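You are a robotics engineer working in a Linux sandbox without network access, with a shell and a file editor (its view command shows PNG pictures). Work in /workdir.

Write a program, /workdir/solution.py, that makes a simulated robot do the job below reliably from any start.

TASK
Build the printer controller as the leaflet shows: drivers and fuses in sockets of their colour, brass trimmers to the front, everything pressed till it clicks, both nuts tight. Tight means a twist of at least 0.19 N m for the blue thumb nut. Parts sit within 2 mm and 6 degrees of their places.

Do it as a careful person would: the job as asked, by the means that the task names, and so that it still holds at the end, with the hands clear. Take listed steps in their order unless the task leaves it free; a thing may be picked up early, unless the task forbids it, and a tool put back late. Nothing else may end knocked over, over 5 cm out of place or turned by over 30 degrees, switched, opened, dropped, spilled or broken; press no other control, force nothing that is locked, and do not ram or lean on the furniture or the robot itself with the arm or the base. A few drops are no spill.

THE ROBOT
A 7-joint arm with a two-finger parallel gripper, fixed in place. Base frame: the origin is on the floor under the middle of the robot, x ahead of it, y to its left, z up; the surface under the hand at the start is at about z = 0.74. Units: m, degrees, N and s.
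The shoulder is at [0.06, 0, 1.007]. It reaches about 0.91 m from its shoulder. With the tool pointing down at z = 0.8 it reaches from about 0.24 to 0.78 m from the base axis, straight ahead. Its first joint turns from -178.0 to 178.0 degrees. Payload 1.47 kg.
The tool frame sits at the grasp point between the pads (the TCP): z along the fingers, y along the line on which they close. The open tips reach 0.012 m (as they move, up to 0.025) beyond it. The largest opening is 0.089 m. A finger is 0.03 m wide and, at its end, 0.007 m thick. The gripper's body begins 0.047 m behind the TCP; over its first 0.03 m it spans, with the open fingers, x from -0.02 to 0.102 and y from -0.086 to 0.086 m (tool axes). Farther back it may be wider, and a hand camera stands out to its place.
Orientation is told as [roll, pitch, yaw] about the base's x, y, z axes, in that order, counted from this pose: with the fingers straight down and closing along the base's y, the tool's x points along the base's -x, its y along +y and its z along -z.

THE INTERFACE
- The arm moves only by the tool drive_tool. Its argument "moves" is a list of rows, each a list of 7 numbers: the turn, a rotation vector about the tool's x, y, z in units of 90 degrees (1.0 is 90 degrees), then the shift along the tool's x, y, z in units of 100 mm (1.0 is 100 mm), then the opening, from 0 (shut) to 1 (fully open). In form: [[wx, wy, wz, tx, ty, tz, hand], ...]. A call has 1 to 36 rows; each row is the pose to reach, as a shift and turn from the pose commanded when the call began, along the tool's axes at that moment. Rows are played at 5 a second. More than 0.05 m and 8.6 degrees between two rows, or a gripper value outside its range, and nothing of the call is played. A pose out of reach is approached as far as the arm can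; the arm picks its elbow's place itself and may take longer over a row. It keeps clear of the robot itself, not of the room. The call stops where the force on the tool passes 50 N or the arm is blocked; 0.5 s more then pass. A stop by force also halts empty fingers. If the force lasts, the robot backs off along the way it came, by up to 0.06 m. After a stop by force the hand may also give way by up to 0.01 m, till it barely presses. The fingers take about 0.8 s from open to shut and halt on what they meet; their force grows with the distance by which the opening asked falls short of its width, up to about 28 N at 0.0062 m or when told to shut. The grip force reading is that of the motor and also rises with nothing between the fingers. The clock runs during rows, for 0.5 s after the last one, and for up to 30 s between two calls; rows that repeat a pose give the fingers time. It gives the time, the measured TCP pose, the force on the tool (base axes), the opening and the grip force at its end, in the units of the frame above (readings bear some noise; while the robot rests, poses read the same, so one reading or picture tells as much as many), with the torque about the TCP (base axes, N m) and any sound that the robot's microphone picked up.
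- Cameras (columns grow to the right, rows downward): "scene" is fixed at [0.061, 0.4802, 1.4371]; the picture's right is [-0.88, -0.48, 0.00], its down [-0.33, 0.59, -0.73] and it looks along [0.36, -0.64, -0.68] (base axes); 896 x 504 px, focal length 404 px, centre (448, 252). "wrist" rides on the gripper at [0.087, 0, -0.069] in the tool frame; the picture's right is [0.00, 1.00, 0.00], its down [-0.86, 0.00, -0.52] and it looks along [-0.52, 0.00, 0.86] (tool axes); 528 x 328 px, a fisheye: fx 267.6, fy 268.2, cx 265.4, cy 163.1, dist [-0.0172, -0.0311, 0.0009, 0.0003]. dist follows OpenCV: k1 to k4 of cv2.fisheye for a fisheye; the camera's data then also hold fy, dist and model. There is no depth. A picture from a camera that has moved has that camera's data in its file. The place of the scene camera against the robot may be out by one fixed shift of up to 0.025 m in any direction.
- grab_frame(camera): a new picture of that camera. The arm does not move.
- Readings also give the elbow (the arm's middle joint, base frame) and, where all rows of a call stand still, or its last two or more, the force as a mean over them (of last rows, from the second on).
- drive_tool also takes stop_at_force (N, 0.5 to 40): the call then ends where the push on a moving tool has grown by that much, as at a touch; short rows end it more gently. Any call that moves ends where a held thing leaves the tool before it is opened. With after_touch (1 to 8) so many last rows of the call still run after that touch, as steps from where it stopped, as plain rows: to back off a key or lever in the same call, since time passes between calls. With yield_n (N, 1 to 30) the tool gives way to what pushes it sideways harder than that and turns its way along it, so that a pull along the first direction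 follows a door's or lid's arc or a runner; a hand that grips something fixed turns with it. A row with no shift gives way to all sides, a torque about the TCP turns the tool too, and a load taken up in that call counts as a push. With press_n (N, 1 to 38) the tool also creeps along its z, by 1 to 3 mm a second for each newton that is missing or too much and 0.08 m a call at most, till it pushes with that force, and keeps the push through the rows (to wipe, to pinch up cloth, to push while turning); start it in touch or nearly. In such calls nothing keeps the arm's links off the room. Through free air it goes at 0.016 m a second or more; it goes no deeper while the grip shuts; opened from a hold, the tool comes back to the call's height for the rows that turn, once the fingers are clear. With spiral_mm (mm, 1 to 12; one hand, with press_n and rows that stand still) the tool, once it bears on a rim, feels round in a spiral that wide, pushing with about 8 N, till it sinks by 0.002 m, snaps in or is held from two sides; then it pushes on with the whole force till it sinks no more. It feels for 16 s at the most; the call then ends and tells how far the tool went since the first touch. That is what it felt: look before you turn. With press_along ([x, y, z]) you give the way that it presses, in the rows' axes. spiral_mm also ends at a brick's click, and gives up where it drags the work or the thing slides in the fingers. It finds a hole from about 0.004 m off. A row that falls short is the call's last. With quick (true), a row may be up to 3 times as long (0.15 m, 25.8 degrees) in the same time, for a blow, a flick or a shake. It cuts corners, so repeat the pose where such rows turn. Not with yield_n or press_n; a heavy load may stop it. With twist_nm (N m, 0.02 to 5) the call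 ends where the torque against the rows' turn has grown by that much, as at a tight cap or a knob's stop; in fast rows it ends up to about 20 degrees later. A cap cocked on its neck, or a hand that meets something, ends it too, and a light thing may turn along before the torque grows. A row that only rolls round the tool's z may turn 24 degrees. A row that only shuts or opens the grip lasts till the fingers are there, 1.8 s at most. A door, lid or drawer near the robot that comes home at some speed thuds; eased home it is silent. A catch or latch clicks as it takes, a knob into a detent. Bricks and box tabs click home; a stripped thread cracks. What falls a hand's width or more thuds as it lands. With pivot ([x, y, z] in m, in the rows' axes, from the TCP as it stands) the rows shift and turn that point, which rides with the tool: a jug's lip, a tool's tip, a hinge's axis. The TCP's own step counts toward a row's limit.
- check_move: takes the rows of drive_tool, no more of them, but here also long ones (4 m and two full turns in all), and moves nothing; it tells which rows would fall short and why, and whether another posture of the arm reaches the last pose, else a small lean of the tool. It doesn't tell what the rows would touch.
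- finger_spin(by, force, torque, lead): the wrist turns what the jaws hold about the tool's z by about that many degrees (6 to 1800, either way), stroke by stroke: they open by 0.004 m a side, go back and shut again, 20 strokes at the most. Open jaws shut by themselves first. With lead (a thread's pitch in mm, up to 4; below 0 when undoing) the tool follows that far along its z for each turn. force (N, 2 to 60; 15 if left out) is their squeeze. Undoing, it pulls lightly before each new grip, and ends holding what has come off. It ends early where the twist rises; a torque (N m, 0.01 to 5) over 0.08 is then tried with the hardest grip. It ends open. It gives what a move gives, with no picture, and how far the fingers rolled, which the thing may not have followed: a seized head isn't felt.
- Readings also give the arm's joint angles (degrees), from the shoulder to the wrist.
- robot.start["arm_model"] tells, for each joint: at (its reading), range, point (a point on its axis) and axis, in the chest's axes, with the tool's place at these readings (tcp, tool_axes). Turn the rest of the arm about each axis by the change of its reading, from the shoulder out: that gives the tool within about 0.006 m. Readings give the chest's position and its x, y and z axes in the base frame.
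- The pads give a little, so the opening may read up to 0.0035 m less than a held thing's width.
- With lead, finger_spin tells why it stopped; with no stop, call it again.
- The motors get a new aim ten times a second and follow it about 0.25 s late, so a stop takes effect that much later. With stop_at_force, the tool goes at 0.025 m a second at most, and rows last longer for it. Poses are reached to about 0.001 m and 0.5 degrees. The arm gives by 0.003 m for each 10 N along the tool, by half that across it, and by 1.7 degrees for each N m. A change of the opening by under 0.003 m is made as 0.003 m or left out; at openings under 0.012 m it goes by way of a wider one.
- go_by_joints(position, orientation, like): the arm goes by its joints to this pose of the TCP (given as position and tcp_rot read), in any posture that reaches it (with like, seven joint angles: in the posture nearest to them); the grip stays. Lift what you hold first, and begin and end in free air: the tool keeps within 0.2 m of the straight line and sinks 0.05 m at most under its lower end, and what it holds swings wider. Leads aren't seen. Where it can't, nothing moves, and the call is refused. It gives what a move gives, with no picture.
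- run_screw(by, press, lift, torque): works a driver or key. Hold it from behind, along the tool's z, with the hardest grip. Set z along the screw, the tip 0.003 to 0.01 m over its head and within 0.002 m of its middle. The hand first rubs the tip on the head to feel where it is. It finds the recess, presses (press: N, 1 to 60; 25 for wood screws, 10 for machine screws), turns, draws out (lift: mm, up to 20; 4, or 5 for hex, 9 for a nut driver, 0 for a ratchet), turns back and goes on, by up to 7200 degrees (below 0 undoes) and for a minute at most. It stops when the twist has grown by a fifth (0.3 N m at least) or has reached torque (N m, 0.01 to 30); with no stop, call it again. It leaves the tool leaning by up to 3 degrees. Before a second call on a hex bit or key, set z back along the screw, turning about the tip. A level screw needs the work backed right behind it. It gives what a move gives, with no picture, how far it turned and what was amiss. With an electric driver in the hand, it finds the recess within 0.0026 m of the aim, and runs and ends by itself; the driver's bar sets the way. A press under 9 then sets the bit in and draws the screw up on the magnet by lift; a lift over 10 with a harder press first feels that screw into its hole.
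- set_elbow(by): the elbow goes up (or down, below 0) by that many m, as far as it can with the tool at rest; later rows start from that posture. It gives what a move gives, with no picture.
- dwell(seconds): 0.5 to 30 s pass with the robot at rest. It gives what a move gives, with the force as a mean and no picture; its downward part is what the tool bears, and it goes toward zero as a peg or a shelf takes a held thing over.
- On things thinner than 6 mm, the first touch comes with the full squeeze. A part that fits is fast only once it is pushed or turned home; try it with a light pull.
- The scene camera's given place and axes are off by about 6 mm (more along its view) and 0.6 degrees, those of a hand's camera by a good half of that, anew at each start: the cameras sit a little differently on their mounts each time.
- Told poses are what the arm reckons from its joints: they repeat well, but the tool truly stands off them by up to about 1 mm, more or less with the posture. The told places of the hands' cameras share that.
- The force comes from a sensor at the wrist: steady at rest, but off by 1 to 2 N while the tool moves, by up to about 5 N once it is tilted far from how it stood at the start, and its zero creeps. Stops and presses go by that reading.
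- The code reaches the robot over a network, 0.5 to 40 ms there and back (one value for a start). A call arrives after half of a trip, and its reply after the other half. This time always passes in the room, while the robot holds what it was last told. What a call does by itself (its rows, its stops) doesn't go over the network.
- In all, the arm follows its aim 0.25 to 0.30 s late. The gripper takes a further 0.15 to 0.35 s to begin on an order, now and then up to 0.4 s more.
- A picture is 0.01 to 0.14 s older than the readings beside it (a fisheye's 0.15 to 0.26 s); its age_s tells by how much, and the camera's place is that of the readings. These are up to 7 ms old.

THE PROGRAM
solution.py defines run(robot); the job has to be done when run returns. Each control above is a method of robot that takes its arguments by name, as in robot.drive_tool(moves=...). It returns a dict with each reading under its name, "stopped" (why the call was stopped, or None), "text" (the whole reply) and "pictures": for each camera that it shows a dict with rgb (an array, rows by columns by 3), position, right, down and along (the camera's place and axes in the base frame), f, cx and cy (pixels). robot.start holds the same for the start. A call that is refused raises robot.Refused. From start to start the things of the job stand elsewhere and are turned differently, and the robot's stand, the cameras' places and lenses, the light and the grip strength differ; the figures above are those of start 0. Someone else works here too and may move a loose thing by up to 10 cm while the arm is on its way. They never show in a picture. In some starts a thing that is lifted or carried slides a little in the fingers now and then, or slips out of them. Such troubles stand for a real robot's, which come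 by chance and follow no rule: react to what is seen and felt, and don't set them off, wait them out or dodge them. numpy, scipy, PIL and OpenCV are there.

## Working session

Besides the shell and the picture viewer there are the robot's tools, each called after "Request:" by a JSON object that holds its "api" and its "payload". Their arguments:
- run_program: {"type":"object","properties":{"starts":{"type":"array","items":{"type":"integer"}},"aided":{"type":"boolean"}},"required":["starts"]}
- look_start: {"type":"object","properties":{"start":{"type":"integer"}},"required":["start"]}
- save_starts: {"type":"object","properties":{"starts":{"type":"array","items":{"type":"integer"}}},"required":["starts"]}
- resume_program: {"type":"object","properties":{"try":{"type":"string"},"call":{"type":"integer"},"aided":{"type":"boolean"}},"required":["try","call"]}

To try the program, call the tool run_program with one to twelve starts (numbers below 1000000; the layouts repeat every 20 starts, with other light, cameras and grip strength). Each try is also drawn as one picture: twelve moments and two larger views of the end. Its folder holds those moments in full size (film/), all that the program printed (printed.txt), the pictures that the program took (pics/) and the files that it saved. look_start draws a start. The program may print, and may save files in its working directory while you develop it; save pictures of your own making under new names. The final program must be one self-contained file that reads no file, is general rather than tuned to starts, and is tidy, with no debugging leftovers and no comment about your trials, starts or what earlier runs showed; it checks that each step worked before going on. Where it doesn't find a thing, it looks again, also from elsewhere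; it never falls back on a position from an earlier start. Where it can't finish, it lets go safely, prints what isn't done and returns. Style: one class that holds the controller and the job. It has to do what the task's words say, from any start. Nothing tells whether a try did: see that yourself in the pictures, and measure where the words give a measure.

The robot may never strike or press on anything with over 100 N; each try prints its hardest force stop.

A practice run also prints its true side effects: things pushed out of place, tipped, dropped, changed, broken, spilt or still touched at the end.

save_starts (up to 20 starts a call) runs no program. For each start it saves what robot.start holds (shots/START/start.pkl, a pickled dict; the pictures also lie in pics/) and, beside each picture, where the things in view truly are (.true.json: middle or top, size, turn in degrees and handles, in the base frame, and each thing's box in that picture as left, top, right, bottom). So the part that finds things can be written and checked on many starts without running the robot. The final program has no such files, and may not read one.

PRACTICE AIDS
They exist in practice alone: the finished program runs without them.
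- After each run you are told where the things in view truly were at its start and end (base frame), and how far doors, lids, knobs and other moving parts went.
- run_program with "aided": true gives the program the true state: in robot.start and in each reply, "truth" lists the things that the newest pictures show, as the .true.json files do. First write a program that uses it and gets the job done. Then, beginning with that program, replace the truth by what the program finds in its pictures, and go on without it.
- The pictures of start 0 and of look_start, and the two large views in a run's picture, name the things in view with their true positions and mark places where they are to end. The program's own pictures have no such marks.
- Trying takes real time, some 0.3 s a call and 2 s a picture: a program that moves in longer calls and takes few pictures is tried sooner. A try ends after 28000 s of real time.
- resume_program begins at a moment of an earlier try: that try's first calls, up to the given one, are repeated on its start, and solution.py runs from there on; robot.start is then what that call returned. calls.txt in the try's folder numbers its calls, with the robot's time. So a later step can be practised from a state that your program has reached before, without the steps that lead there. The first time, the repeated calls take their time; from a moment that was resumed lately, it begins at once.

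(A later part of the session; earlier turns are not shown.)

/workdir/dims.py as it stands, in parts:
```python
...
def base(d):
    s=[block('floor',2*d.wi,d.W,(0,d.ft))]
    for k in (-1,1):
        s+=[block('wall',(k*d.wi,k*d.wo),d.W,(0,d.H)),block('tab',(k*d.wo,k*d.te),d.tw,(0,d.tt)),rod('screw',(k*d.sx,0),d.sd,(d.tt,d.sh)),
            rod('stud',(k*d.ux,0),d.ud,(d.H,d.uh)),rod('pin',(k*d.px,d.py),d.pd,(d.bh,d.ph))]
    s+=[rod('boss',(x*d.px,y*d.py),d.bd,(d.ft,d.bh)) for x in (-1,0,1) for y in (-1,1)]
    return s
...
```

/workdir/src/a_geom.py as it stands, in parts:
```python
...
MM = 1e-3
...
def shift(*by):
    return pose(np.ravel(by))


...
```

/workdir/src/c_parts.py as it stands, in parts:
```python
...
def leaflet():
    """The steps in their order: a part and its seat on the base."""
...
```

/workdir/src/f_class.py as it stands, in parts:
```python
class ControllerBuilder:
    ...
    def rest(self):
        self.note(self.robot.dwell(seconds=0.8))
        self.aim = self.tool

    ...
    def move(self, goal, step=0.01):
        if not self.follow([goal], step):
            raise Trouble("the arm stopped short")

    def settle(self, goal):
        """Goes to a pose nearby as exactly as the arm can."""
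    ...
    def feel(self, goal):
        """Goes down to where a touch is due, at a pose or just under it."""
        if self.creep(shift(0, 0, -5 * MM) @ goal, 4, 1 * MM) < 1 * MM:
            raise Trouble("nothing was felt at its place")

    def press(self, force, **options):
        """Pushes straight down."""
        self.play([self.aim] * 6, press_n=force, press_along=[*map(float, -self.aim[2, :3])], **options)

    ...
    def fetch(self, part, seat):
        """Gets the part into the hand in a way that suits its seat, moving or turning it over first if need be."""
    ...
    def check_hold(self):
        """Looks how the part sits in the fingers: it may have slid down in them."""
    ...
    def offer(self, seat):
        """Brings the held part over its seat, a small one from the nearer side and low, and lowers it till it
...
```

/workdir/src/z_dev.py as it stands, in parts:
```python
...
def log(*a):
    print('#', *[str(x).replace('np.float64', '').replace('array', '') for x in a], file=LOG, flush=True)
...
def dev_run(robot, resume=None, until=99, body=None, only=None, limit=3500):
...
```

```bash
cd /workdir; sed -n 330,640p src/f_class.py
```

```text
    def inspect(self, part, T):
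        """The exact pose of a part that should be near T, or None."""
        middle = apply(T, part.middle)
        if part.tips < 0:
            views = self.close_views(middle, 0.2)
            _, T = find_large(views[0], part.model, T, 0.2, 10)
            result = fit(views, part.model, T, (5, 5, 2, 1, 1, 3), (3, 2, 1, 1))
            log('inspect', part.name, result and (show(result.pose), round(result.score, 2)))
            found = result and result.score > 0.4
        else:
            views = [self.unblocked(view, self.table + 2 * part.radius) for view in self.close_views(middle, 0.16)]
            result = recognise(views, part, self.rests_at(part, middle), np.r_[middle[:2], self.table], 18 * MM)
            log('inspect', part.name, result and (show(result.pose), round(result.score, 2), round(result.likeness, 2), bool(has_its_colour(views, part, result.pose, self.usual))))
            found = result and result.score + result.likeness > 1.1 and has_its_colour(views, part, result.pose, self.usual)
        if not found:
            return None
        raised = part.tips < 0 or part in FUSES and self.holder[cells_of(middle, self.base)] > 0
        supports = [0, part.stand if upright(result.pose) else HOLDER_PLATE][:1 + raised]
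        T = laid_flat(part, result.pose, np.add(supports, self.table))
        return result.pose if T is None else fit(views, part.model, T, (2, 2, 0.05, 0.05, 0.05, 2)).pose

    def locate(self, part):
        """Inspects the likeliest places. If the part is at none of them, or has been lost, surveys the bench anew,
        and in the end searches those pictures all over."""
        for stage, (count, least) in enumerate(((3 * (self.mishap is None), 0.68), (4, 0.6), (8, 0.45))):
            if stage == 1:
                self.survey()
                self.mishap = None
            if stage == 2:
                points = bench_points(self.base, 0)[::15, ::15][self.bench[::15, ::15]]
                self.spots += [spot_at(point, search=20 * MM) for point in points]
            for guess in self.guesses(part, count, least):
                if (T := self.inspect(part, guess)) is not None:
                    return T
                self.bad_guesses.append((part, guess))
        raise Trouble("it was not found")

    # ------------------------------------------------------------ taking and putting down

    def seat_for(self, part, seat, hold):
        """Of the seat's poses that look the same, the one that suits the hand with this hold best; or None."""
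        seats = [seat @ turn(Z, yaw) for yaw in range(0, 360, part.period)]
        if hold[2, 2] > -0.7:
            return None
        if abs(hold[2, 2]) < 0.93:
            return min(seats, key=lambda S: (S @ inv(hold))[:3, 0] @ self.base[:3, 1])
        best = min(seats, key=lambda S: roll_of(S @ inv(hold)))
        return best if roll_of(best @ inv(hold)) < 140 else None

    def choose_grip(self, part, T, seat, detour):
        """The grip that keeps clearest of other things; one that can fit the part at once is preferred."""
        own = widened(solid_heights(part.model, T, self.base), 4 * MM) > 0
        known = np.maximum(self.fixed, self.holder)
        heights, grips = np.maximum(self.loose * ~own, known), []
        flat = np.abs(T[2, :3]).max() > 0.995 and footing(part, T)[0][2, 3] < self.table + 2 * MM
        for grip in [*top_grips(part, T, lambda points: self.table + known[cells_of(points, self.base)]),
                     *(slanted_grips(part, T) if flat else ())]:
            across = abs(grip.tool[:3, 1] @ T[:3, 0]) > 0.7
            direct = part in FUSES and across if grip.slanted else grip.plain and upright(T)
            grip.seat = self.seat_for(part, seat, inv(grip.tool) @ T) if direct else None
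            grip.cost += self.overlap(grip.tool, grip.gap, heights) * (5 if grip.slanted else 1)
            if grip.seat is None and not grip.slanted:
                grip.cost += 1e6 if part in FUSES and upright(T) else detour
            if part in FUSES and across == upright(T):
                grip.cost += 700
            grip.cost += 10 * self.overlap(grip.tool, grip.gap + 4 * MM, known)
            grip.cost += sum(2000 for bad in self.bad_grips if same_grip(bad, grip))
            grips.append(grip)
        grip = self.best_in_reach(grips)
        log('grip', part.name, show(inv(T) @ grip.tool), 'cost', round(grip.cost), 'w', round(grip.width / MM, 1), 'gap', round(grip.gap / MM, 1), 'share', round(getattr(grip, 'share', 0), 2), 'skew', getattr(grip, 'skew', 0), round(getattr(grip, 'stagger', 0) / MM), 'slanted' * grip.slanted, 'direct' * (grip.seat is not None))
        return grip

    def look_again(self, part, T):
        """The part's pose as seen from just above it. What two inspections agree on stands if this look fails."""
        view, toward = self.unblocked(self.look(), T[2, 3] + 2 * part.radius), unit(self.tool[:3, 0] * (1, 1, 0))
        results = [fit([view], part.model, shift(toward * step * MM) @ T, (2, 2, 0.05, 0.05, 0.05, 4)) for step in (0, -1.5, 1.5)]
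        result = max(filter(None, results), key=lambda result: result.gain, default=None)
        log('hover', result and (show(result.pose), round(result.score, 2), 'off', twist_between(T, result.pose)[:2] / MM))
        if result and result.score > 0.35 and apart(result.pose, T)[0] < 4 * MM:
            return result.pose
        doubted, self.doubted = self.doubted, T
        if doubted is None or apart(doubted, T)[0] > 2.5 * MM:
            raise Trouble("it is no longer where it was")
        return T

    def take(self, part, T, grip):
        """Looks once more from just above the part, then grips it."""
        above = shift(0, 0, part.size[2] + 12 * MM)
        self.mend_posture()
        self.opening = opening_for(grip.gap)
        self.travel(above @ grip.tool)
        seen = self.look_again(part, T)
        tool, T, middle = seen @ inv(T) @ grip.tool, seen, apply(seen, part.middle)
        self.settle(above @ tool)
        self.bad_grips.append(grip)
        if part.tips > 0:
            self.untouched &= np.linalg.norm((bench_points(self.base, 0) - middle)[..., :2], axis=2) > part.radius + 6 * MM
        if grip.slanted:
            self.creep(shift(0, 0, 3 * MM) @ tool, 5, 2.5 * MM)
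            short = self.creep(shift(0, 0, -2.5 * MM) @ tool, 3, 0.6 * MM)
            log('slant touch', short / MM - 2.5)
            self.rest()
            self.settle(shift(0, 0, 0.5 * MM) @ pose(np.r_[tool[:2, 3], self.tool[2, 3]], tool[:3, :3]))
            short = self.tool[2, 3] - tool[2, 3]
        else:
            short = self.creep(tool, 5, 2 * MM)
        log('short', round(short / MM, 1))
        if short > (2.5 * MM if upright(T) else 1.8 * MM):
            raise Trouble("a finger met something")
        self.rest()
        self.set_gap(0)
        least = grip.width - 3 * MM if upright(T) or grip.slanted else 3 * MM
        if not least < self.gap < grip.width + 3 * MM:
            raise Trouble("the grip missed it")
        self.bad_grips.pop()
        hold = inv(tool) @ T
        hold = pose(hold[:3, 3] + (inv(self.tool) @ tool)[:3, 3] * (1, 0, 1), hold[:3, :3])
        if grip.slanted:
            hold = shift(apply(inv(pose(rot=tool[:3, :3])), -0.6 * MM * Z)) @ hold
        self.held = Record(part=part, pose=hold, rest=T, width=self.gap)
        self.spots = [spot for spot in self.spots if np.linalg.norm((spot.at - middle)[:2]) > 0.7 * part.radius]
        self.flatten(part, T, max(footing(part, T)[0][2, 3] - self.table, 0) * 1.2)
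        self.lift(12 * MM, 3 * MM)

    def release(self, play=9 * MM):
        gap, self.held = self.held.width + play, None
        self.set_gap(gap)
        self.lift(30 * MM)

    def free_spots(self):
        """The roomiest places on the bench within easy reach."""
        points = bench_points(self.base, 0)
        room = cv2.distanceTransform(np.uint8(self.obstacles() == 0), cv2.DIST_L2, 5) * CELL
        reach = np.linalg.norm((points - SHOULDER)[..., :2], axis=2)
        merit = np.minimum(room, 0.055) - 0.3 * np.maximum(np.abs(reach - 0.42) - 0.1, 0)
        merit -= 0.02 * np.linalg.norm(points - self.base[:3, 3], axis=2)
        for _ in range(8):
            cell = np.unravel_index(merit.argmax(), merit.shape)
            yield points[cell], merit[cell]
            merit[np.linalg.norm(points - points[cell], axis=2) < 0.04] = -1

    def choose_place(self, rest):
        """A free place for the held part, lying as in the pose rest, with room for the grip that is to follow."""
        part, heights, options = self.held.part, widened(self.obstacles(), 8 * MM), []
        lying = inv(footing(part, rest)[0]) @ rest
        for (point, merit), yaw in itertools.product(self.free_spots(), range(0, 360, 15)):
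            T = shift(point) @ turn(Z, yaw) @ lying
            tool = T @ inv(self.held.pose)
            cost = self.overlap(tool, self.held.width + 9 * MM, heights) + roll_of(tool) - 2e4 * merit
            then = list(slanted_grips(part, T))[:1]
            for grip in then:
                cost += 3 * self.overlap(grip.tool, grip.gap, heights) + 4 * abs(roll_of(grip.tool) - 80)
            options.append(Record(tool=shift(0, 0, 10 * MM) @ tool, cost=cost, pose=T, then=[grip.tool for grip in then]))
        return self.best_in_reach(options)

    def put_down(self, rest):
        """Sets the held part on a free place; tells its pose there."""
        part = self.held.part
        for _ in range(3):
            place = self.choose_place(rest)
            self.travel(place.tool)
            short = self.creep(shift(0, 0, -14 * MM) @ place.tool, 3, 1 * MM)
            log('put down', show(place.pose), 'cost', round(place.cost), 'touch', round(short / MM - 4, 1))
            self.rest()
            self.loose = np.maximum(self.loose, solid_heights(part.model, place.pose, self.base))
            if short < 9 * MM:
                break
            self.lift(15 * MM)
        self.release()
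        self.spots.append(spot_at(apply(place.pose, part.middle)))
        self.spots[-1].matches[part] = 1.2, place.pose
        return place.pose

    def fetch(self, part, seat):
        """Gets the part into the hand in a way that suits its seat, moving or turning it over first if need be."""
        T = self.locate(part)
        for detour in (300, 3000, *[3e4] * 6):
            grip = self.choose_grip(part, T, seat, detour)
            self.take(part, T, grip)
            if grip.seat is not None:
                return grip.seat
            rest = self.held.rest
            T = self.inspect(part, self.put_down(turn(grip.tool[:3, 1], -90) @ rest if grip.slanted else rest))
            if T is None:
                raise Trouble("it did not stay where it was put")
        raise Trouble("no grip on it suits its seat")

    # ------------------------------------------------------------ fitting

    def check_hold(self):
        """Looks how the part sits in the fingers: it may have slid down in them."""
        held, view = self.held, self.look()
        T, axes = self.tool @ held.pose, turn(Z, heading(self.tool[:3, 1]) - 90)[:3, :3]
        firm = fit([view], held.part.model, T, (1.5, 0.7, 0.4, 0.3, 3, 0.5), axes=axes)
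        slid = [fit([view], held.part.model, shift(0, 0, -depth * MM) @ T, (0.4, 0.7, 2, 0.3, 3, 0.5), axes=axes)
                for depth in (3, 6, 9)]
        slid = max(filter(None, slid), key=lambda result: result.gain, default=None)
        for result in filter(None, (firm, slid)):
            tw = twist_between(T, result.pose)
            log('in hand', round(result.score, 2), round(result.gain, 2), axes.T @ tw[:3] / MM, np.degrees(axes.T @ tw[3:]), 'gap', round((self.gap - held.width) / MM, 1))
        if slid and slid.score > 0.45 and T[2, 3] - slid.pose[2, 3] > 2.5 * MM and (not firm or slid.gain > firm.gain):
            held.pose = inv(self.tool) @ slid.pose
        elif abs(self.gap - held.width) > 2 * MM:
            raise Trouble("it has turned in the fingers")

    def offer(self, seat):
        """Brings the held part over its seat, a small one from the nearer side and low, and lowers it till it
        touches; tells the tool's pose for the seat."""
        part = self.held.part
        above = shift(0, 0, part.entry + 12 * MM)
        row, here = (apply(inv(self.base), T[:3, 3])[1] for T in (seat, self.tool))
        aside = shift(self.base[:3, 1] * (np.copysign(0.06, row if abs(row) > MM else here) - row) * (part.tips > 0))
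        self.travel(aside @ above @ seat @ inv(self.held.pose))
        self.check_hold()
        goal = seat @ inv(self.held.pose)
        self.move(above @ goal, 0.015)
        self.rest()
        self.settle(above @ goal)
        self.feel(goal)
        return goal

    def insert(self, seat):
        """Puts the held part in its place and presses it till it clicks. The cover has no catch."""
        part, self.clicked = self.held.part, False
        goal = self.offer(seat)
        touch = self.tool[2, 3]
        log('touched', seat[:3, :3].T @ (self.tool[:3, 3] - goal[:3, 3]) / MM, 'seat yaw in tool', round(heading(self.held.pose[:3, 0])))
        self.press(7)
        log('offered', seat[:3, :3].T @ (self.tool[:3, 3] - goal[:3, 3]) / MM)
        if self.tool[2, 3] - goal[2, 3] > 3 * MM and not self.clicked and part is not SINK:
            self.press(10, spiral_mm=3)
            log('spiralled', seat[:3, :3].T @ (self.tool[:3, 3] - goal[:3, 3]) / MM)
        inside = self.tool[2, 3] < max(goal[2, 3] + 3.3 * MM, touch - 3 * MM)
        for force in (16, 26)[:1 + int(inside)]:
            if not self.clicked and part is not COVER and self.tool[2, 3] > goal[2, 3] - 1.5 * MM:
                self.press(force)
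        if not inside and not self.clicked:
            raise Trouble("it did not go into its place")
        log('pressed', seat[:3, :3].T @ (self.tool[:3, 3] - goal[:3, 3]) / MM, self.clicked)
        self.press(3)
        self.release()
        if not self.clicked and part is not COVER:
            self.push_home(part, seat)

    def push_home(self, part, seat):
        """Presses on a part that sits in its place with the shut fingertips."""
        top = apply(seat, (0, -2 * MM, 1.6 * MM) if part is BOARD else (0, 2 * MM * (part in DRIVERS), part.size[2]))
        goal = min((hand_pose(top + tip_reach(0) * Z, heading(self.base[:3, 0]) + side) for side in (0, 180)), key=roll_of)
        self.opening = 0
        self.mend_posture()
        self.travel(shift(0, 0, 15 * MM) @ goal)
        self.rest()
        self.settle(shift(0, 0, 10 * MM) @ goal)
        self.feel(goal)
        log('tips touch', (self.tool[:3, 3] - goal[:3, 3]) / MM)
        for force in (20, 35):
            if not self.clicked:
                self.press(force)
        log('pushed', (self.tool[:3, 3] - goal[:3, 3]) / MM, self.clicked)
        self.press(3)
        self.lift(30 * MM)
        if not self.clicked:
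            raise Trouble("it did not click")

    def screw_on(self, seat):
        """Sets the held nut on its stud and turns it down till the twist tells that it is tight."""
        goal = self.offer(seat)
        self.press(4)
        log('nut offered', (self.tool[:3, 3] - goal[:3, 3]) / MM)
        self.held, rolled, tight = None, 0, False
        while rolled < 4000 and not tight:
            reply = self.note(self.robot.finger_spin(by=1080, force=15, torque=NUT_TWIST, lead=NUT_PITCH))
            rolled, tight = rolled + max(reply["fingers rolled"], 100), "rose to the torque" in reply["text"]
            log('spun', (self.tool[:3, 3] - goal[:3, 3]) / MM, rolled, reply['stopped'])
        self.aim, self.opening = self.tool, opening_for(self.gap)
        self.lift(30 * MM)
        if not tight or rolled < 1500:
            raise Trouble("it did not come tight on the cover")

    def recover(self):
        """Frees the hand, setting down whatever it still holds loose."""
        self.rest()
        if self.held and not self.clicked:
            self.lift(30 * MM)
            self.put_down(self.held.rest)
        else:
            self.held = None
            self.set_gap(self.gap + 6 * MM)
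            self.lift(30 * MM)

    def fit_part(self, part, seat):
        for _ in range(6):
            self.clicked = False
            try:
                (self.screw_on if part is NUT else self.insert)(self.fetch(part, seat))
            except (Trouble, self.robot.Refused) as trouble:
                print(f"{part.name}: {trouble}")
                log('TROUBLE', part.name, trouble)
                self.recover()
                if not self.clicked:
                    continue
            self.fitted.append(part)
            self.fixed = np.maximum(self.fixed, solid_heights(part.model, seat, self.base))
            return
        raise Trouble(f"the {part.name} is not fitted")

    def prepare(self):
        self.base = self.calibrate(BASE, self.find_base())
        self.fixed = solid_heights(BASE, self.base, self.base)
        self.survey()
```

```bash
cd /workdir; cat src/z_dev.py x3.py x1.py dev.py; cat nt lg mk.sh
```

```text
import pickle, time, sys, traceback
np.set_printoptions(precision=1, suppress=True, linewidth=200)
SHOTS = []
_look = ControllerBuilder.look
def _logged_look(self):
    v = _look(self)
    v.joints = self.joints
    f = sys._getframe(1); names = []
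    while f and len(names) < 5:
        if f.f_code.co_name[0] != '<': names.append(f.f_code.co_name)
        f = f.f_back
    v.name = '<'.join(names); v.number = len(SHOTS); v.step = len(self.fitted)
    v.truth = getattr(self.robot, 'truth', None)
    if self.held:
        v.hold, v.part = self.held.pose, self.held.part.name
        c = apply(self.tool @ self.held.pose, self.held.part.middle)
        near = [t for t in v.truth or [] if isinstance(t, dict) and 'centre' in t and v.part.split()[0] in t['name'] and v.part.split()[-1] in t['name']]
        if near:
            t = min(near, key=lambda t: np.linalg.norm(c - t['centre'])); ax = turn(Z, heading(self.tool[:3, 1]) - 90)[:3, :3]
            log('truth in hand', ax.T @ (t['centre'] - c) / MM, 'tilt', t.get('tilt'), 'yaw', round(wrap(t['yaw'] - heading((self.tool @ self.held.pose)[:3, 0]))))
    SHOTS.append(packed(v))
    return v
ControllerBuilder.look = _logged_look
def packed(v):
    d = dict(vars(v)); d['rgb'] = np.uint8(np.round(v.rgb * 255)); d.pop('hidden'); d.pop('bare', 0); d.pop('pale', 0); return d
def unpacked(d):
    v = Record(**d); v.rgb = v.rgb.astype(np.float32) / 255; v.hidden = hidden_by_hand(v, 2); return v
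def truly(b, part):
    return [(np.round(np.array(t['centre']) * 1000).tolist(), t['yaw'], t['tilt']) for t in getattr(b.robot, 'truth', None) or [] if part.name.split()[0] in t['name'] and part.name.split()[-1] in t['name']]
_inspect = ControllerBuilder.inspect
def _logged_inspect(self, part, T):
    r = _inspect(self, part, T)
    c = apply(T if r is None else r, part.middle) / MM; near = sorted(truly(self, part), key=lambda t: np.linalg.norm(t[0] - c))[:1]
    if near and (r is None or not upright(r) or np.linalg.norm(near[0][0] - c) > 2.5): log('  truth', 'NOT FOUND' * (r is None), near[0][0] - c, *near[0][1:])
    return r
ControllerBuilder.inspect = _logged_inspect
def show(T):
    return np.round(np.r_[T[:3, 3] * 1000, Rotation.from_matrix(T[:3, :3]).as_euler('xyz', degrees=True)], 1).tolist()

LOG = open('log.txt', 'w')
_KEEP = ('stops so far', 'mean force','clock','position','tcp_rot','ft_force','torque','finger_gap','grasp_force','joint angles','elbow','chest position','chest axes',"joints allow a turn about the tool's z of")
def log(*a):
    print('#', *[str(x).replace('np.float64', '').replace('array', '') for x in a], file=LOG, flush=True)
LIMIT = [3500]
class Spy:
    def __init__(self, robot, n=0):
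        self.r, self.start, self.n, self.Refused, self.spent = robot, robot.start, n, robot.Refused, 0
    def __getattr__(self, name):
        def call(**kw):
            self.n += 1
            if self.n > LIMIT[0]: raise KeyboardInterrupt('call limit')
            f = sys._getframe(1); who = []
            while f and len(who) < 4:
                if f.f_code.co_name not in ('play', 'move', '<genexpr>', '<listcomp>', '<lambda>', 'run', '_logged_look'): who.append(f.f_code.co_name)
                f = f.f_back
            t = time.time(); o = getattr(self.r, name)(**kw); self.spent += time.time() - t
            if 'truth' in o: self.truth = o['truth']
            o['text'] = o['text'].split('truth:')[0]
            extra = [l.replace('the force on the tool changed by as much as was asked; the commanded pose now lies on the', 'TOUCH').split(" row's line")[0][:420] for l in o['text'].split('\n') if l.split(':')[0] not in _KEEP]
            opts = {k: v for k, v in kw.items() if k not in ('moves', 'press_along')}
            def out(*a): print(self.n, *a, file=LOG, flush=True)
            if name == 'check_move':
                if 'every row' not in o['text']: out('check', '<'.join(who[1:3]), o['text'][18:130])
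            elif name == 'grab_frame': out('picture', len(SHOTS), '<'.join(who[1:]))
            elif name != 'dwell' or extra:
                out('<'.join(who[:2]), name if name != 'drive_tool' else len(kw['moves']), *opts.values(), *np.round(np.array(o['position']) * 1000, 1), o['tcp_rot'], 'F', o['ft_force'], 'g', round(o['finger_gap'] * 1000, 1), 'q7', int(o['joint angles'][6]), *extra)
            return o
        return call
ALL = {p.name: p for p in [BOARD, COVER, *SMALL_PARTS]}
def checkpoint(b, tag):
    b.rest()
    d = {k: v for k, v in vars(b).items() if k not in ('robot', 'views', 'fitted', 'held')}
    d['bad_guesses'] = [(p.name, T) for p, T in b.bad_guesses]
    d['spots'] = [Record(**{**vars(s), 'matches': {p.name: m for p, m in s.matches.items()}}) for s in b.spots]
    d['fitted'] = [p.name for p in b.fitted]; d['n'] = b.robot.n
    d['held'] = b.held and {**vars(b.held), 'part': b.held.part.name}
    if b.views is not getattr(checkpoint, 'last', None):
        checkpoint.last, checkpoint.file = b.views, f'survey_{tag}.pkl'
        pickle.dump([packed(v) for v in b.views], open(checkpoint.file, 'wb'))
    d['survey_file'] = checkpoint.file
    for k in ('loose', 'fixed', 'holder'): d[k] = cv2.imencode('.png', np.uint16(d[k] * 1e5))[1]
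    pickle.dump(d, open(f'state_{tag}.pkl', 'wb'))
    log(f'==== checkpoint {tag} call {b.robot.n} real {time.time() - T0:.0f} sim {b.robot.spent:.0f}')
def restore(robot, folder, tag):
    d = pickle.load(open(f'{folder}/state_{tag}.pkl', 'rb'))
    b = ControllerBuilder.__new__(ControllerBuilder)
    b.robot = robot and Spy(robot, d['n'])
    b.views = [unpacked(v) for v in pickle.load(open(f'{folder}/{d.pop("survey_file")}', 'rb'))]
    b.bad_grips = []; vars(b).update(d); b.fitted = [ALL[n] for n in b.fitted]
    b.bad_guesses = [(ALL[n], T) for n, T in d.get('bad_guesses', [])]
    b.usual = table_tone(b.views, b.base)
    for s in b.spots: s.matches = {ALL[n]: m for n, m in s.matches.items()}; s.search = getattr(s, 'search', 8 * MM)
    if b.held: b.held = Record(**{**b.held, 'part': ALL[b.held['part']]})
    for k in ('loose', 'fixed', 'holder'): setattr(b, k, cv2.imdecode(d[k], -1).astype(np.float32) / 1e5 if k in d else 0 * b.loose)
    for k, v in dict(mishap=None, doubted=None, untouched=b.loose > 0, bench=b.loose != 0.05).items(): vars(b).setdefault(k, v)
    b.bad_grips = []
    return b
T0 = time.time()
def dev_run(robot, resume=None, until=99, body=None, only=None, limit=3500):
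    LIMIT[0] = limit
    import warnings; warnings.simplefilter('ignore')
    try:
        if resume: b = restore(robot, '/workdir/runs/' + resume[0], resume[1])
        else:
            b = ControllerBuilder(Spy(robot)); b.prepare()
            log('base', show(b.base), 'mount', twist_between(b.told_mount, b.mount)[:3] / MM, len(b.spots), 'spots')
        if body: return body(b)
        for i, (part, seat) in list(enumerate(leaflet()))[len(b.fitted):until]:
            if only and i not in only: continue
            checkpoint(b, i)
            b.fit_part(part, b.base @ seat)
        checkpoint(b, len(b.fitted))
    except BaseException:
        print(traceback.format_exc()[-400:] if not isinstance(sys.exc_info()[1], Trouble) else sys.exc_info()[1]); log('END', traceback.format_exc())
    finally:
        pickle.dump(SHOTS, open('views.pkl', 'wb'))
RNG = np.random.default_rng(int(time.time()))
DROP = Record(armed=False, steps=(), where='table')
_play = ControllerBuilder.play
def _dropping_play(self, poses, **options):
    caller = [f.name for f in traceback.extract_stack()[-5:]]
    if DROP.armed and self.held and 'offer' in caller and not options:
        xy = np.abs([apply(inv(self.base), T[:3, 3])[:2] for T in poses])
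        over = (xy[:, 0] < 0.125) & (xy[:, 1] < (0.05 if DROP.where == 'table' else 0.035))
        ok = np.flatnonzero(~over if DROP.where == 'table' else over)
        if len(ok):
            DROP.armed = False
            k = int(RNG.choice(ok)); k = max(k - 1, 0)
            poses = (list(poses) + [poses[-1]] * 3)[:k + 3]
            rows = self.rows(poses)
            for r in rows[k:]: r[6] = opening_for(min(self.held.width + 7 * MM, 0.088))
            self.note(self.robot.drive_tool(moves=rows)); self.aim = self.tool
            at = apply(poses[min(k + 1, len(poses) - 1)] @ self.held.pose, self.held.part.middle)
            log('INJECTED drop', self.held.part.name, 'at', apply(inv(self.base), at) / MM)
            return _play(self, [self.aim] * 4)
    return _play(self, poses, **options)
ControllerBuilder.play = _dropping_play
def drop_run(robot, steps, where='table', only=None, resume=None, limit=3500):
    DROP.where = where
    def body(b):
        for i, (part, seat) in enumerate(leaflet()):
            if only and i not in only: continue
            checkpoint(b, i)
            DROP.armed = i in steps
            try: b.fit_part(part, b.base @ seat)
            except Trouble as t:
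                log('FAILED', part.name); print('FAILED', part.name)
                if part in (BOARD, COVER): return
        checkpoint(b, 20)
    dev_run(robot, body=body, limit=limit, resume=resume)
def run(robot):
    DROP.where = 'over'
    def body(b):
        fresh = False
        for i, (part, seat) in enumerate(leaflet()):
            if i in (6, 8): continue
            checkpoint(b, i)
            seat = b.base @ seat
            if i in (0, 2, 4, 5, 7, 16):
                try: b.fit_part(part, seat)
                except Trouble: log('FAILED')
                fresh = False
                continue
            if not fresh: b.portraits()
            try:
                s = b.fetch(part, seat); DROP.armed = True; b.offer(s)
            except Trouble as t:
                log('TROUBLE', t); b.recover(); b.mishap = None
            DROP.armed = False
            vs = b.portraits(); fresh = True
            log('SAMPLE', i, part.name, vs[0].number, truly(b, part))
    dev_run(robot, body=body)
import os; os.environ["OPENBLAS_NUM_THREADS"]="1"
import pickle,sys,time,json,glob
for _f in sorted(glob.glob('/workdir/src/[a-y]_*.py')): exec(compile(open(_f).read(),_f,'exec'))
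np.set_printoptions(precision=2,suppress=True,linewidth=190)
from vw import grid,label
def asview(d):
    v=Record(**d); v.rgb=v.rgb.astype(np.float32)/255; v.hidden=hidden_by_hand(v,2); return v
def rundir(run,start=None): return sorted(glob.glob(f'/workdir/runs/{run}_start{"*" if start is None else start}'))[0]
def load(run,start=None): return [asview(d) for d in pickle.load(open(rundir(run,start)+'/views.pkl','rb'))]
def picview(p,tool,gap,corr=np.eye(4),name=''):
    told=pose(p['position'],Rotation.from_matrix(np.c_[p['right'],p['down'],p['along']]).as_matrix())
    return asview(dict(camera=told@corr,focal=np.array([p['f'],p['fy']]),centre=np.array([p['cx'],p['cy']]),lens=np.r_[p['dist'][::-1],1],size=(528,328),rgb=p['rgb'],softness=0.85,tool=tool,gap=gap,name=name))
def oldload(run):
    C=pickle.load(open('/workdir/cal3.pkl','rb'))[1]
    return [picview(s['pic'],pose(s['p'],s['R']),s['gap'],C,s['name']) for s in pickle.load(open(rundir(run)+'/shots.pkl','rb')) if 'fy' in s['pic']]
def startview(s):
    st=pickle.load(open(f'/workdir/shots/{s}/start.pkl','rb'))
    return picview(st['pictures']['wrist'],pose(st['position'],Rotation.from_euler('xyz',st['tcp_rot'],degrees=True).as_matrix()@np.diag([-1,1,-1])),st['finger_gap'])
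def truth(s): return json.load(open(f'/workdir/shots/{s%20}/pics/000_scene.true.json'))['things']
def u8(rgb,g=1): return np.ascontiguousarray(np.clip(rgb[...,::-1]*255*g,0,255).astype(np.uint8))
def overlay(v,items,window=None,k=4,raw=False,margin=8):
    if window is None: window=window_round(v,apply(items[0][1],items[0][0].points),margin)
    l,t,r,b=window
    im=cv2.resize(v.rgb[t:b,l:r,::-1],None,fx=k,fy=k,interpolation=cv2.INTER_CUBIC)
    im=np.clip(im*235/max(np.percentile(im,99.5),0.25),0,255).astype(np.uint8)
    if not raw:
      for m,T in items:
        f=m.shade[draw(v,m,T,window,k)]
        e=(f!=np.roll(f,1,0))|(f!=np.roll(f,1,1)); im[e]=(0.4*im[e]+0.6*np.array([0,255,255])).astype(np.uint8)
    return np.ascontiguousarray(im[::-1,::-1] if v.lens is not None else im)
def pad(im,w,h):
    s=min(1,w/im.shape[1],h/im.shape[0]); im=cv2.resize(im,None,fx=s,fy=s,interpolation=cv2.INTER_AREA) if s<1 else im
    o=np.zeros((h,w,3),np.uint8); o[:im.shape[0],:im.shape[1]]=im[:h,:w]; return o
def show(T): return np.round(np.r_[T[:3,3]*1000,Rotation.from_matrix(T[:3,:3]).as_euler('xyz',degrees=True)],1).tolist()
def P(x,y,z,yaw): return shift(x*MM,y*MM,z*MM)@turn(Z,yaw)
def surveyed(run,st):
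    base,mount=pickle.load(open(rundir(run,st)+'/cal.pkl','rb'))[:2]
    vs=[v for v in load(run,st) if 'survey' in v.name or 'listcomp' in v.name]
    for v in vs: v.camera=v.tool@mount; v.hidden=hidden_by_hand(v,2)
    return base,vs
PB={p.name.replace(' driver',' stepper driver').replace('heat sink','small heat sink').replace('terminal','green terminal'):p for p in SMALL_PARTS}
def state(run,st,tag):
    d=pickle.load(open(f'{rundir(run,st)}/state_{tag}.pkl','rb'))
    for k in ('loose','fixed','holder')[:2+('holder' in d)]: d[k]=cv2.imdecode(d[k],-1).astype(np.float32)/1e5
    return Record(**d)
ALL={p.name:p for p in [BOARD,COVER,*SMALL_PARTS]}
def R6(x,y,z,a,b,c): return pose(np.array([x,y,z])*MM,Rotation.from_euler('xyz',[a,b,c],degrees=True).as_matrix())
def crop(v,p,items,h=45,k=3,raw=False):
    u=project(v,p); l,t=int(np.clip(u[0]-h,0,528-2*h)),int(np.clip(u[1]-h,0,328-2*h))
    return overlay(v,items,(l,t,l+2*h,t+2*h),k=k,raw=raw)
def log(*a): print(*[str(x).replace('np.float64','') for x in a])
def sheet(ims,cols=3,w=None,h=None,name='a'):
    w=w or max(i.shape[1] for i in ims); h=h or max(i.shape[0] for i in ims)
    ims=[pad(i,w,h) for i in ims]
    while len(ims)%cols: ims.append(ims[0]*0)
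    cv2.imwrite(f'/workdir/v/{name}.png',np.vstack([np.hstack(ims[i:i+cols]) for i in range(0,len(ims),cols)]))
def builder(run,st,tag):
    g={}; os.chdir('/tmp'); exec(open('/workdir/src/z_dev.py').read().replace("def show(","def _show(").replace('def log(','def _log(').replace('np.set_printoptions','dict'),globals()); os.chdir('/workdir')
    return restore(None,rundir(run,st),tag)
def samples(run='030',starts=(61,65,68,72)):
    import re
    for st in starts:
        V=load(run,st); base=state(run,st,0).base
        Ps=[v for v in V if 'portraits' in v.name]; sets=[Ps[i:i+5] for i in range(0,len(Ps),5)]; lines=open(rundir(run,st)+'/log.txt').read().split('==== checkpoint')
        for chunk in lines:
            m=re.search(r'SAMPLE (\d+) (.*?) (\d+) \[',chunk)
            if not m or 'INJECTED' not in chunk: continue
            i,name,n=int(m[1]),m[2],int(m[3]); k=[s[0].number for s in sets].index(n)
            if st==61 and i>10: continue
            def tr(vs): return {(t['name'],tuple(t['centre'])):t for v in vs for t in v.truth or [] if isinstance(t,dict) and 'centre' in t and name.split()[0] in t['name'] and name.split()[-1] in t['name']}
            old=tr(sets[k-1]); new=[t for key,t in tr(sets[k]).items() if all(np.linalg.norm(np.subtract(key[1],o[1]))>0.003 for o in old)]
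            new=min(new,key=lambda t:np.linalg.norm(t['centre']-base[:3,3]),default=None)
            fitted=[j for j in (0,2,4,5,7,16) if j<i and not (st==72 and j==5)]
            yield Record(st=st,step=i,part=ALL[name],before=sets[k-1],after=sets[k],base=base,truth=new,fitted=fitted,at=None if new is None else apply(inv(base),new['centre'])/MM)
def SS(): return [Record(**{**s,'part':ALL[s['part']]}) for s in pickle.load(open('/tmp/S.pkl','rb'))]
#!/bin/bash
# nt run start [from-checkpoint] : compact notes
grep "^#" runs/$1_start$2/log.txt | grep -v "^# mend" | awk -v c="$3" 'c==""||$0~"checkpoint "c" "{on=1} on' | sed 's/^# //; s/[(),]//g; s/  */ /g; s/\[ /[/g' | awk '/^comb/{sub(/^comb \[[^ ]* /,"[");printf "%s",$0; next} {print}' | cut -c1-${4:-330}
#!/bin/bash
# lg run start from to : raw log between call numbers
awk -v a=$3 -v b=$4 '/^[0-9]/{n=$1} n>=a&&n<=b' runs/$1_start$2/log.txt | grep -v " picture " | cut -c1-${5:-230}
#!/bin/bash
# mk.sh [extra files]: solution.py = src/[a-y]_*.py + extras
cd /workdir; cat src/[a-y]_*.py "$@" > solution.py; python3 -m py_compile solution.py
```

```bash
cd /workdir; ls runs | tail -32 | tr '\n' ' '; grep checkpoint runs/027_start29/log.txt | sed -n 11,15p; ./nt 027 29 11 200 | head -40
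```

```text
019_start6 020_start11 021_start11 021_start4 021_start6 021_start7 022_start7 023_start7 024_start11 025_start11 025_start19 025_start6 025_start7 026_start0 027_start21 027_start22 027_start25 027_start28 027_start29 027_start32 028_start40 028_start43 028_start50 028_start55 029_start61 029_start62 029_start65 029_start68 030_start61 030_start65 030_start68 030_start72 # ==== checkpoint 10 call 543 real 463 sim 293
# ==== checkpoint 11 call 612 real 500 sim 325
# ==== checkpoint 12 call 649 real 590 sim 358
# ==== checkpoint 13 call 724 real 726 sim 424
# ==== checkpoint 14 call 766 real 783 sim 475
==== checkpoint 11 call 612 real 500 sim 325
ranked red fuse 0.87 [243.4 499.6]
inspect red fuse [244.2 499.0 745.4 -2.1 0.2 134.6] 0.58 0.84 True
grip red fuse [0.0 0.0 35.0 180.0 0.0 0.0] cost 0 w 5.0 gap 15.0 share 0.67 skew 0 -19 direct
hover [244.2 498.6 745.0 -0.0 0.0 134.3] 0.45 'off' [0.6 -0. ]
short -0.4
truth in hand [0.1 0.6 0.8] tilt 0 yaw -180
in hand 0.52 0.09 [0.4 0.5 0. ] [-0. 0.8 -0. ] gap 0.0
in hand 0.15 0.14 [-0.1 0.6 -10. ] [-0. -0.7 -0. ] gap 0.0
touched [0. 0.4 6. ] seat yaw in tool 0
offered [0.1 0. 4. ]
spiralled [-0.5 1. 1.9]
pressed [-0.7 0.5 -2.2] True
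==== checkpoint 12 call 649 real 590 sim 358
ranked yellow fuse 1.07 [268.3 439.1]
inspect yellow fuse [246.2 426.5 742.2 88.6 0.2 117.9] 0.81 0.94 True
grip yellow fuse [-0.0 23.6 9.5 90.0 -90.0 0.0] cost 300 w 18.8 gap 28.8 share 0.66 skew 0 -12 
hover [246.0 426.4 742.5 90.0 0.0 117.5] 0.82 'off' [-0.1 -0.1]
short 0.6
put down [380.0 150.4 742.5 90.0 0.0 -135.0] cost -891 touch -0.0
inspect yellow fuse [378.8 149.6 742.2 89.2 1.2 -135.4] 0.84 0.87 True
grip yellow fuse [-0.0 23.7 26.9 180.0 30.0 90.0] cost 0 w 18.8 gap 28.8 share 0 skew 0 0 slanted direct
hover [378.5 149.8 742.5 90.0 0.0 -135.6] 0.85 'off' [-0.3 0.2]
slant touch -0.5271195595531442
short 0.3
truth in hand [-1.3 0.5 -0.3] tilt 0 yaw 0
in hand 0.48 3.39 [-0.5 0.1 0. ] [0. -2.4 -0. ] gap 0.0
in hand 0.33 2.47 [0. 0.2 -1.7] [-0. -1.5 0. ] gap 0.0
touched [0.5 -0. 5.2] seat yaw in tool 90
offered [0.7 0.1 4.4]
spiralled [2.4 1.6 0.8]
pressed [2.3 0.8 -5.9] True
==== checkpoint 13 call 724 real 726 sim 424
ranked radio module 0.9 [451.0 0.2]
inspect radio module [450.8 0.2 739.3 -0.2 0.2 52.1] 0.85 0.85 True
grip radio module [4.0 0.0 30.9 180.0 0.0 0.0] cost 1189 w 20.3 gap 25.3 share 0.39 skew 0 -15 direct
hover [450.9 0.4 740.0 0.0 -0.0 52.9] 0.76 'off' [0.1 -0. ]
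short 0.1
truth in hand [0.8 0.6 0.6] tilt 2 yaw 91
in hand 0.47 2.19 [1.4 0.1 -0.1] [-0.1 0.6 0.2] gap 0.0
```

```bash
cd /workdir; for r in 027_start21 027_start25 027_start28 027_start32 028_start40 028_start43 028_start50; do echo $r; awk '/checkpoint 11 /,/checkpoint 13 /' runs/$r/log.txt | grep -E "^# (touched|offered|spiralled|pressed|TROUBLE)" | cut -c1-70 | tr '\n' ' '; echo; done; ./nt 030 62 0 220 | head -30
```

```text
027_start21
# touched [ 0.1 -0.2  4.9] seat yaw in tool 0 # offered [-0.  -0.4  4.1] # spiralled [-0.7  1.9  1.2] # pressed [-1.9  1.8 -2.2] True # touched [-0.2  0.4  4.6] seat yaw in tool 0 # offered [-0.3  0.4  3.8] # spiralled [-1.9  0.1 -1.9] # pressed [-1.9  0.1 -1.9] True 
027_start25
# touched [-0.2  0.3  5. ] seat yaw in tool 0 # offered [-0.   0.3  4.2] # spiralled [-1.5  0.9 -1.8] # pressed [-1.5  0.9 -1.8] True # touched [0.2 0.1 6.6] seat yaw in tool 0 # offered [ 0.3 -0.1  5.8] # spiralled [-0.6  0.1  3. ] # pressed [-1.3 -0.  -0.6] True 
027_start28
# touched [ 0.6 -0.   5. ] seat yaw in tool 0 # offered [ 0.6 -0.5  4.7] # spiralled [-0.1 -0.6  1.4] # pressed [ 0.  -0.6 -2.2] True # touched [ 0.3 -0.1  4.5] seat yaw in tool 0 # offered [0.3 0.1 3.6] # spiralled [ 0.9 -0.1  1. ] # pressed [-0.   0.2 -2.2] True 
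027_start32
# touched [0.3 0.1 4.5] seat yaw in tool 0 # offered [0.5 0.1 3.5] # spiralled [0.5 0.3 1.5] # pressed [ 0.8  0.1 -2.5] True # touched [-0.   0.3  4.7] seat yaw in tool 0 # offered [0.1 0.3 3.9] # spiralled [ 1.7 -0.4 -1.8] # pressed [ 1.7 -0.4 -1.8] True 
028_start40

028_start43

028_start50
grep: runs/030_start62/log.txt: No such file or directory
```

```bash
cd /workdir; cat > x1.py <<'EOF'
def run(robot):
    def body(b):
        part, seat = leaflet()[12]
        seat = b.fetch(part, b.base @ seat)
        goal = b.offer(seat)
        def rel(): return b.base[:3, :3].T @ (b.tool[:3, 3] - goal[:3, 3]) / MM
        for dx, dy in ((0, 2.1), (0, 1.4), (0, 0.7), (0, -2.1), (0, -1.4), (0, -0.7), (2, 0), (-2, 0), (1, 0), (-1, 0), (0, 0)):
            g = shift(b.base[:3, :3] @ (dx * MM, dy * MM, 0)) @ goal
            b.move(shift(0, 0, 8 * MM) @ b.aim, 0.003); b.rest(); 
            b.move(shift(0, 0, 9 * MM) @ g, 0.003); b.rest(); b.settle(shift(0, 0, 9 * MM) @ g)
            out = [rel()]
            b.feel(g); out.append(rel())
            for f in (7, 12):
                b.press(f); out.append(rel())
            log('peck', dx, dy, *out, b.clicked)
            if b.clicked: break
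            b.press(2)
        b.move(shift(0, 0, 15 * MM) @ b.aim, 0.003); b.check_hold()
    dev_run(robot, resume=('027_start29', 12), body=body)
EOF
./mk.sh src/z_dev.py x1.py
```

```text
(no output)
```

Request:
{"api": "resume_program", "payload": {"try": "027_start29", "call": 649, "aided": true}}

```text
start 29: the program ran to its end; ended at 1108 s after 89 calls; force stops 0; side effects: ctl fuse yellow is still touched; picture: runs/031_start29/film.png
truly, at the start (base frame, m): controller cover middle [0.42, 0.49, 0.756], turned -45.0 degrees; controller board middle [0.207, 0.349, 0.757], turned -45.0 degrees; red stepper driver middle [0.484, 0.177, 0.746], turned 127.0 degrees; green stepper driver middle [0.284, 0.228, 0.746], turned 113.0 degrees; purple stepper driver middle [0.508, 0.15, 0.746], turned -32.0 degrees; white stepper driver middle [0.354, 0.198, 0.746], turned -15.0 degrees; blue stepper driver middle [0.432, 0.114, 0.746], turned -63.0 degrees; small heat sink middle [0.202, 0.267, 0.746], turned -68.0 degrees; small heat sink middle [0.34, 0.315, 0.746], turned 108.0 degrees; small heat sink middle [0.35, 0.268, 0.746], turned -11.0 degrees; small heat sink middle [0.64, 0.286, 0.746], turned -15.0 degrees; small heat sink middle [0.701, 0.331, 0.746], turned -44.0 degrees; radio module middle [0.451, 0.0, 0.747], turned 142.0 degrees; red fuse middle [0.244, 0.499, 0.755], turned -45.0 degrees; yellow fuse middle [0.255, 0.431, 0.743], turned 118.0 degrees; green terminal block middle [0.366, 0.457, 0.745], turned -81.0 degrees
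truly, at the end (base frame, m): controller cover middle [0.42, 0.49, 0.756], turned -45.0 degrees; controller board middle [0.387, 0.352, 0.756], turned -45.0 degrees; red stepper driver middle [0.349, 0.41, 0.761], turned -45.0 degrees; green stepper driver middle [0.374, 0.386, 0.761], turned -45.0 degrees; purple stepper driver middle [0.398, 0.363, 0.761], turned -45.0 degrees; white stepper driver middle [0.422, 0.338, 0.761], turned -45.0 degrees; blue stepper driver middle [0.446, 0.314, 0.761], turned -45.0 degrees; small heat sink middle [0.351, 0.412, 0.772], turned -45.0 degrees; small heat sink middle [0.399, 0.364, 0.772], turned 135.0 degrees; small heat sink middle [0.375, 0.388, 0.773], turned -45.0 degrees; small heat sink middle [0.424, 0.34, 0.772], turned 135.0 degrees; small heat sink middle [0.447, 0.316, 0.773], turned 135.0 degrees; radio module middle [0.451, 0.0, 0.747], turned 142.0 degrees; red fuse middle [0.349, 0.365, 0.763], turned -45.0 degrees; yellow fuse middle [0.401, 0.314, 0.776], turned 135.0 degrees; cover fan middle [0.407, 0.23, 0.745], turned 160.0 degrees
```

```bash
cd /workdir; ./nt 031 29 "" 200; grep -n "press" runs/031_start29/log.txt | head -8 | cut -c1-260
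```

```text
ranked yellow fuse 1.07 [268.3 439.1]
inspect yellow fuse [246.2 426.4 742.2 88.4 -0.3 117.9] 0.88 0.92 True
 truth [0.4 0.2 0.5] 118.0 90
grip yellow fuse [0.0 23.6 9.5 90.0 -90.0 0.0] cost 300 w 18.8 gap 28.8 share 0.65 skew 0 -12 
hover [246.3 426.1 742.5 90.0 -0.0 117.9] 0.77 'off' [0.1 -0.3]
short -0.6
put down [380.0 150.4 742.5 90.0 -0.0 -135.0] cost -891 touch -0.1
inspect yellow fuse [380.4 150.5 742.3 89.4 -0.4 -135.4] 0.82 0.93 True
 truth [0.3 -0.2 0.5] -135.0 90
grip yellow fuse [-0.0 23.7 26.9 180.0 30.0 90.0] cost 0 w 18.8 gap 28.8 share 0 skew 0 0 slanted direct
hover [380.5 150.5 742.5 90.0 0.0 -135.3] 0.87 'off' [0.1 0.1]
slant touch -0.6307823908902588
short 0.6
truth in hand [-1.2 -0.2 0.2] tilt 0 yaw 0
in hand 0.53 6.71 [0.2 -0.1 0.1] [0. 1.1 -0. ] gap 0.0
in hand 0.34 3.8 [0. -0.2 -1.2] [0. -1.9 0. ] gap 0.0
peck 0 2.1 [-0.3 2.1 9.3] [0.1 2.2 5.2] [-0. 2.1 4. ] [0.1 2.2 2.3] True
truth in hand [-1.7 0.5 -0.1] tilt 4 yaw 0
in hand 0.5 5.35 [-0.3 -0.1 0.2] [0.1 -0. -0. ] gap 0.0
in hand 0.24 2.45 [0.1 0.1 -1. ] [0. -2.1 -0. ] gap 0.0
61:734 press<body 6 7 385.2 297.1 786.3 [0.3, -30.2, 44.9] F [-1.9, -2.6, 6.6] g 18.7 q7 -41
62:735 press<body 6 12 385.3 297.1 784.6 [0.3, -30.4, 44.8] F [-2.8, -3.6, 11.1] g 18.7 q7 -41
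```

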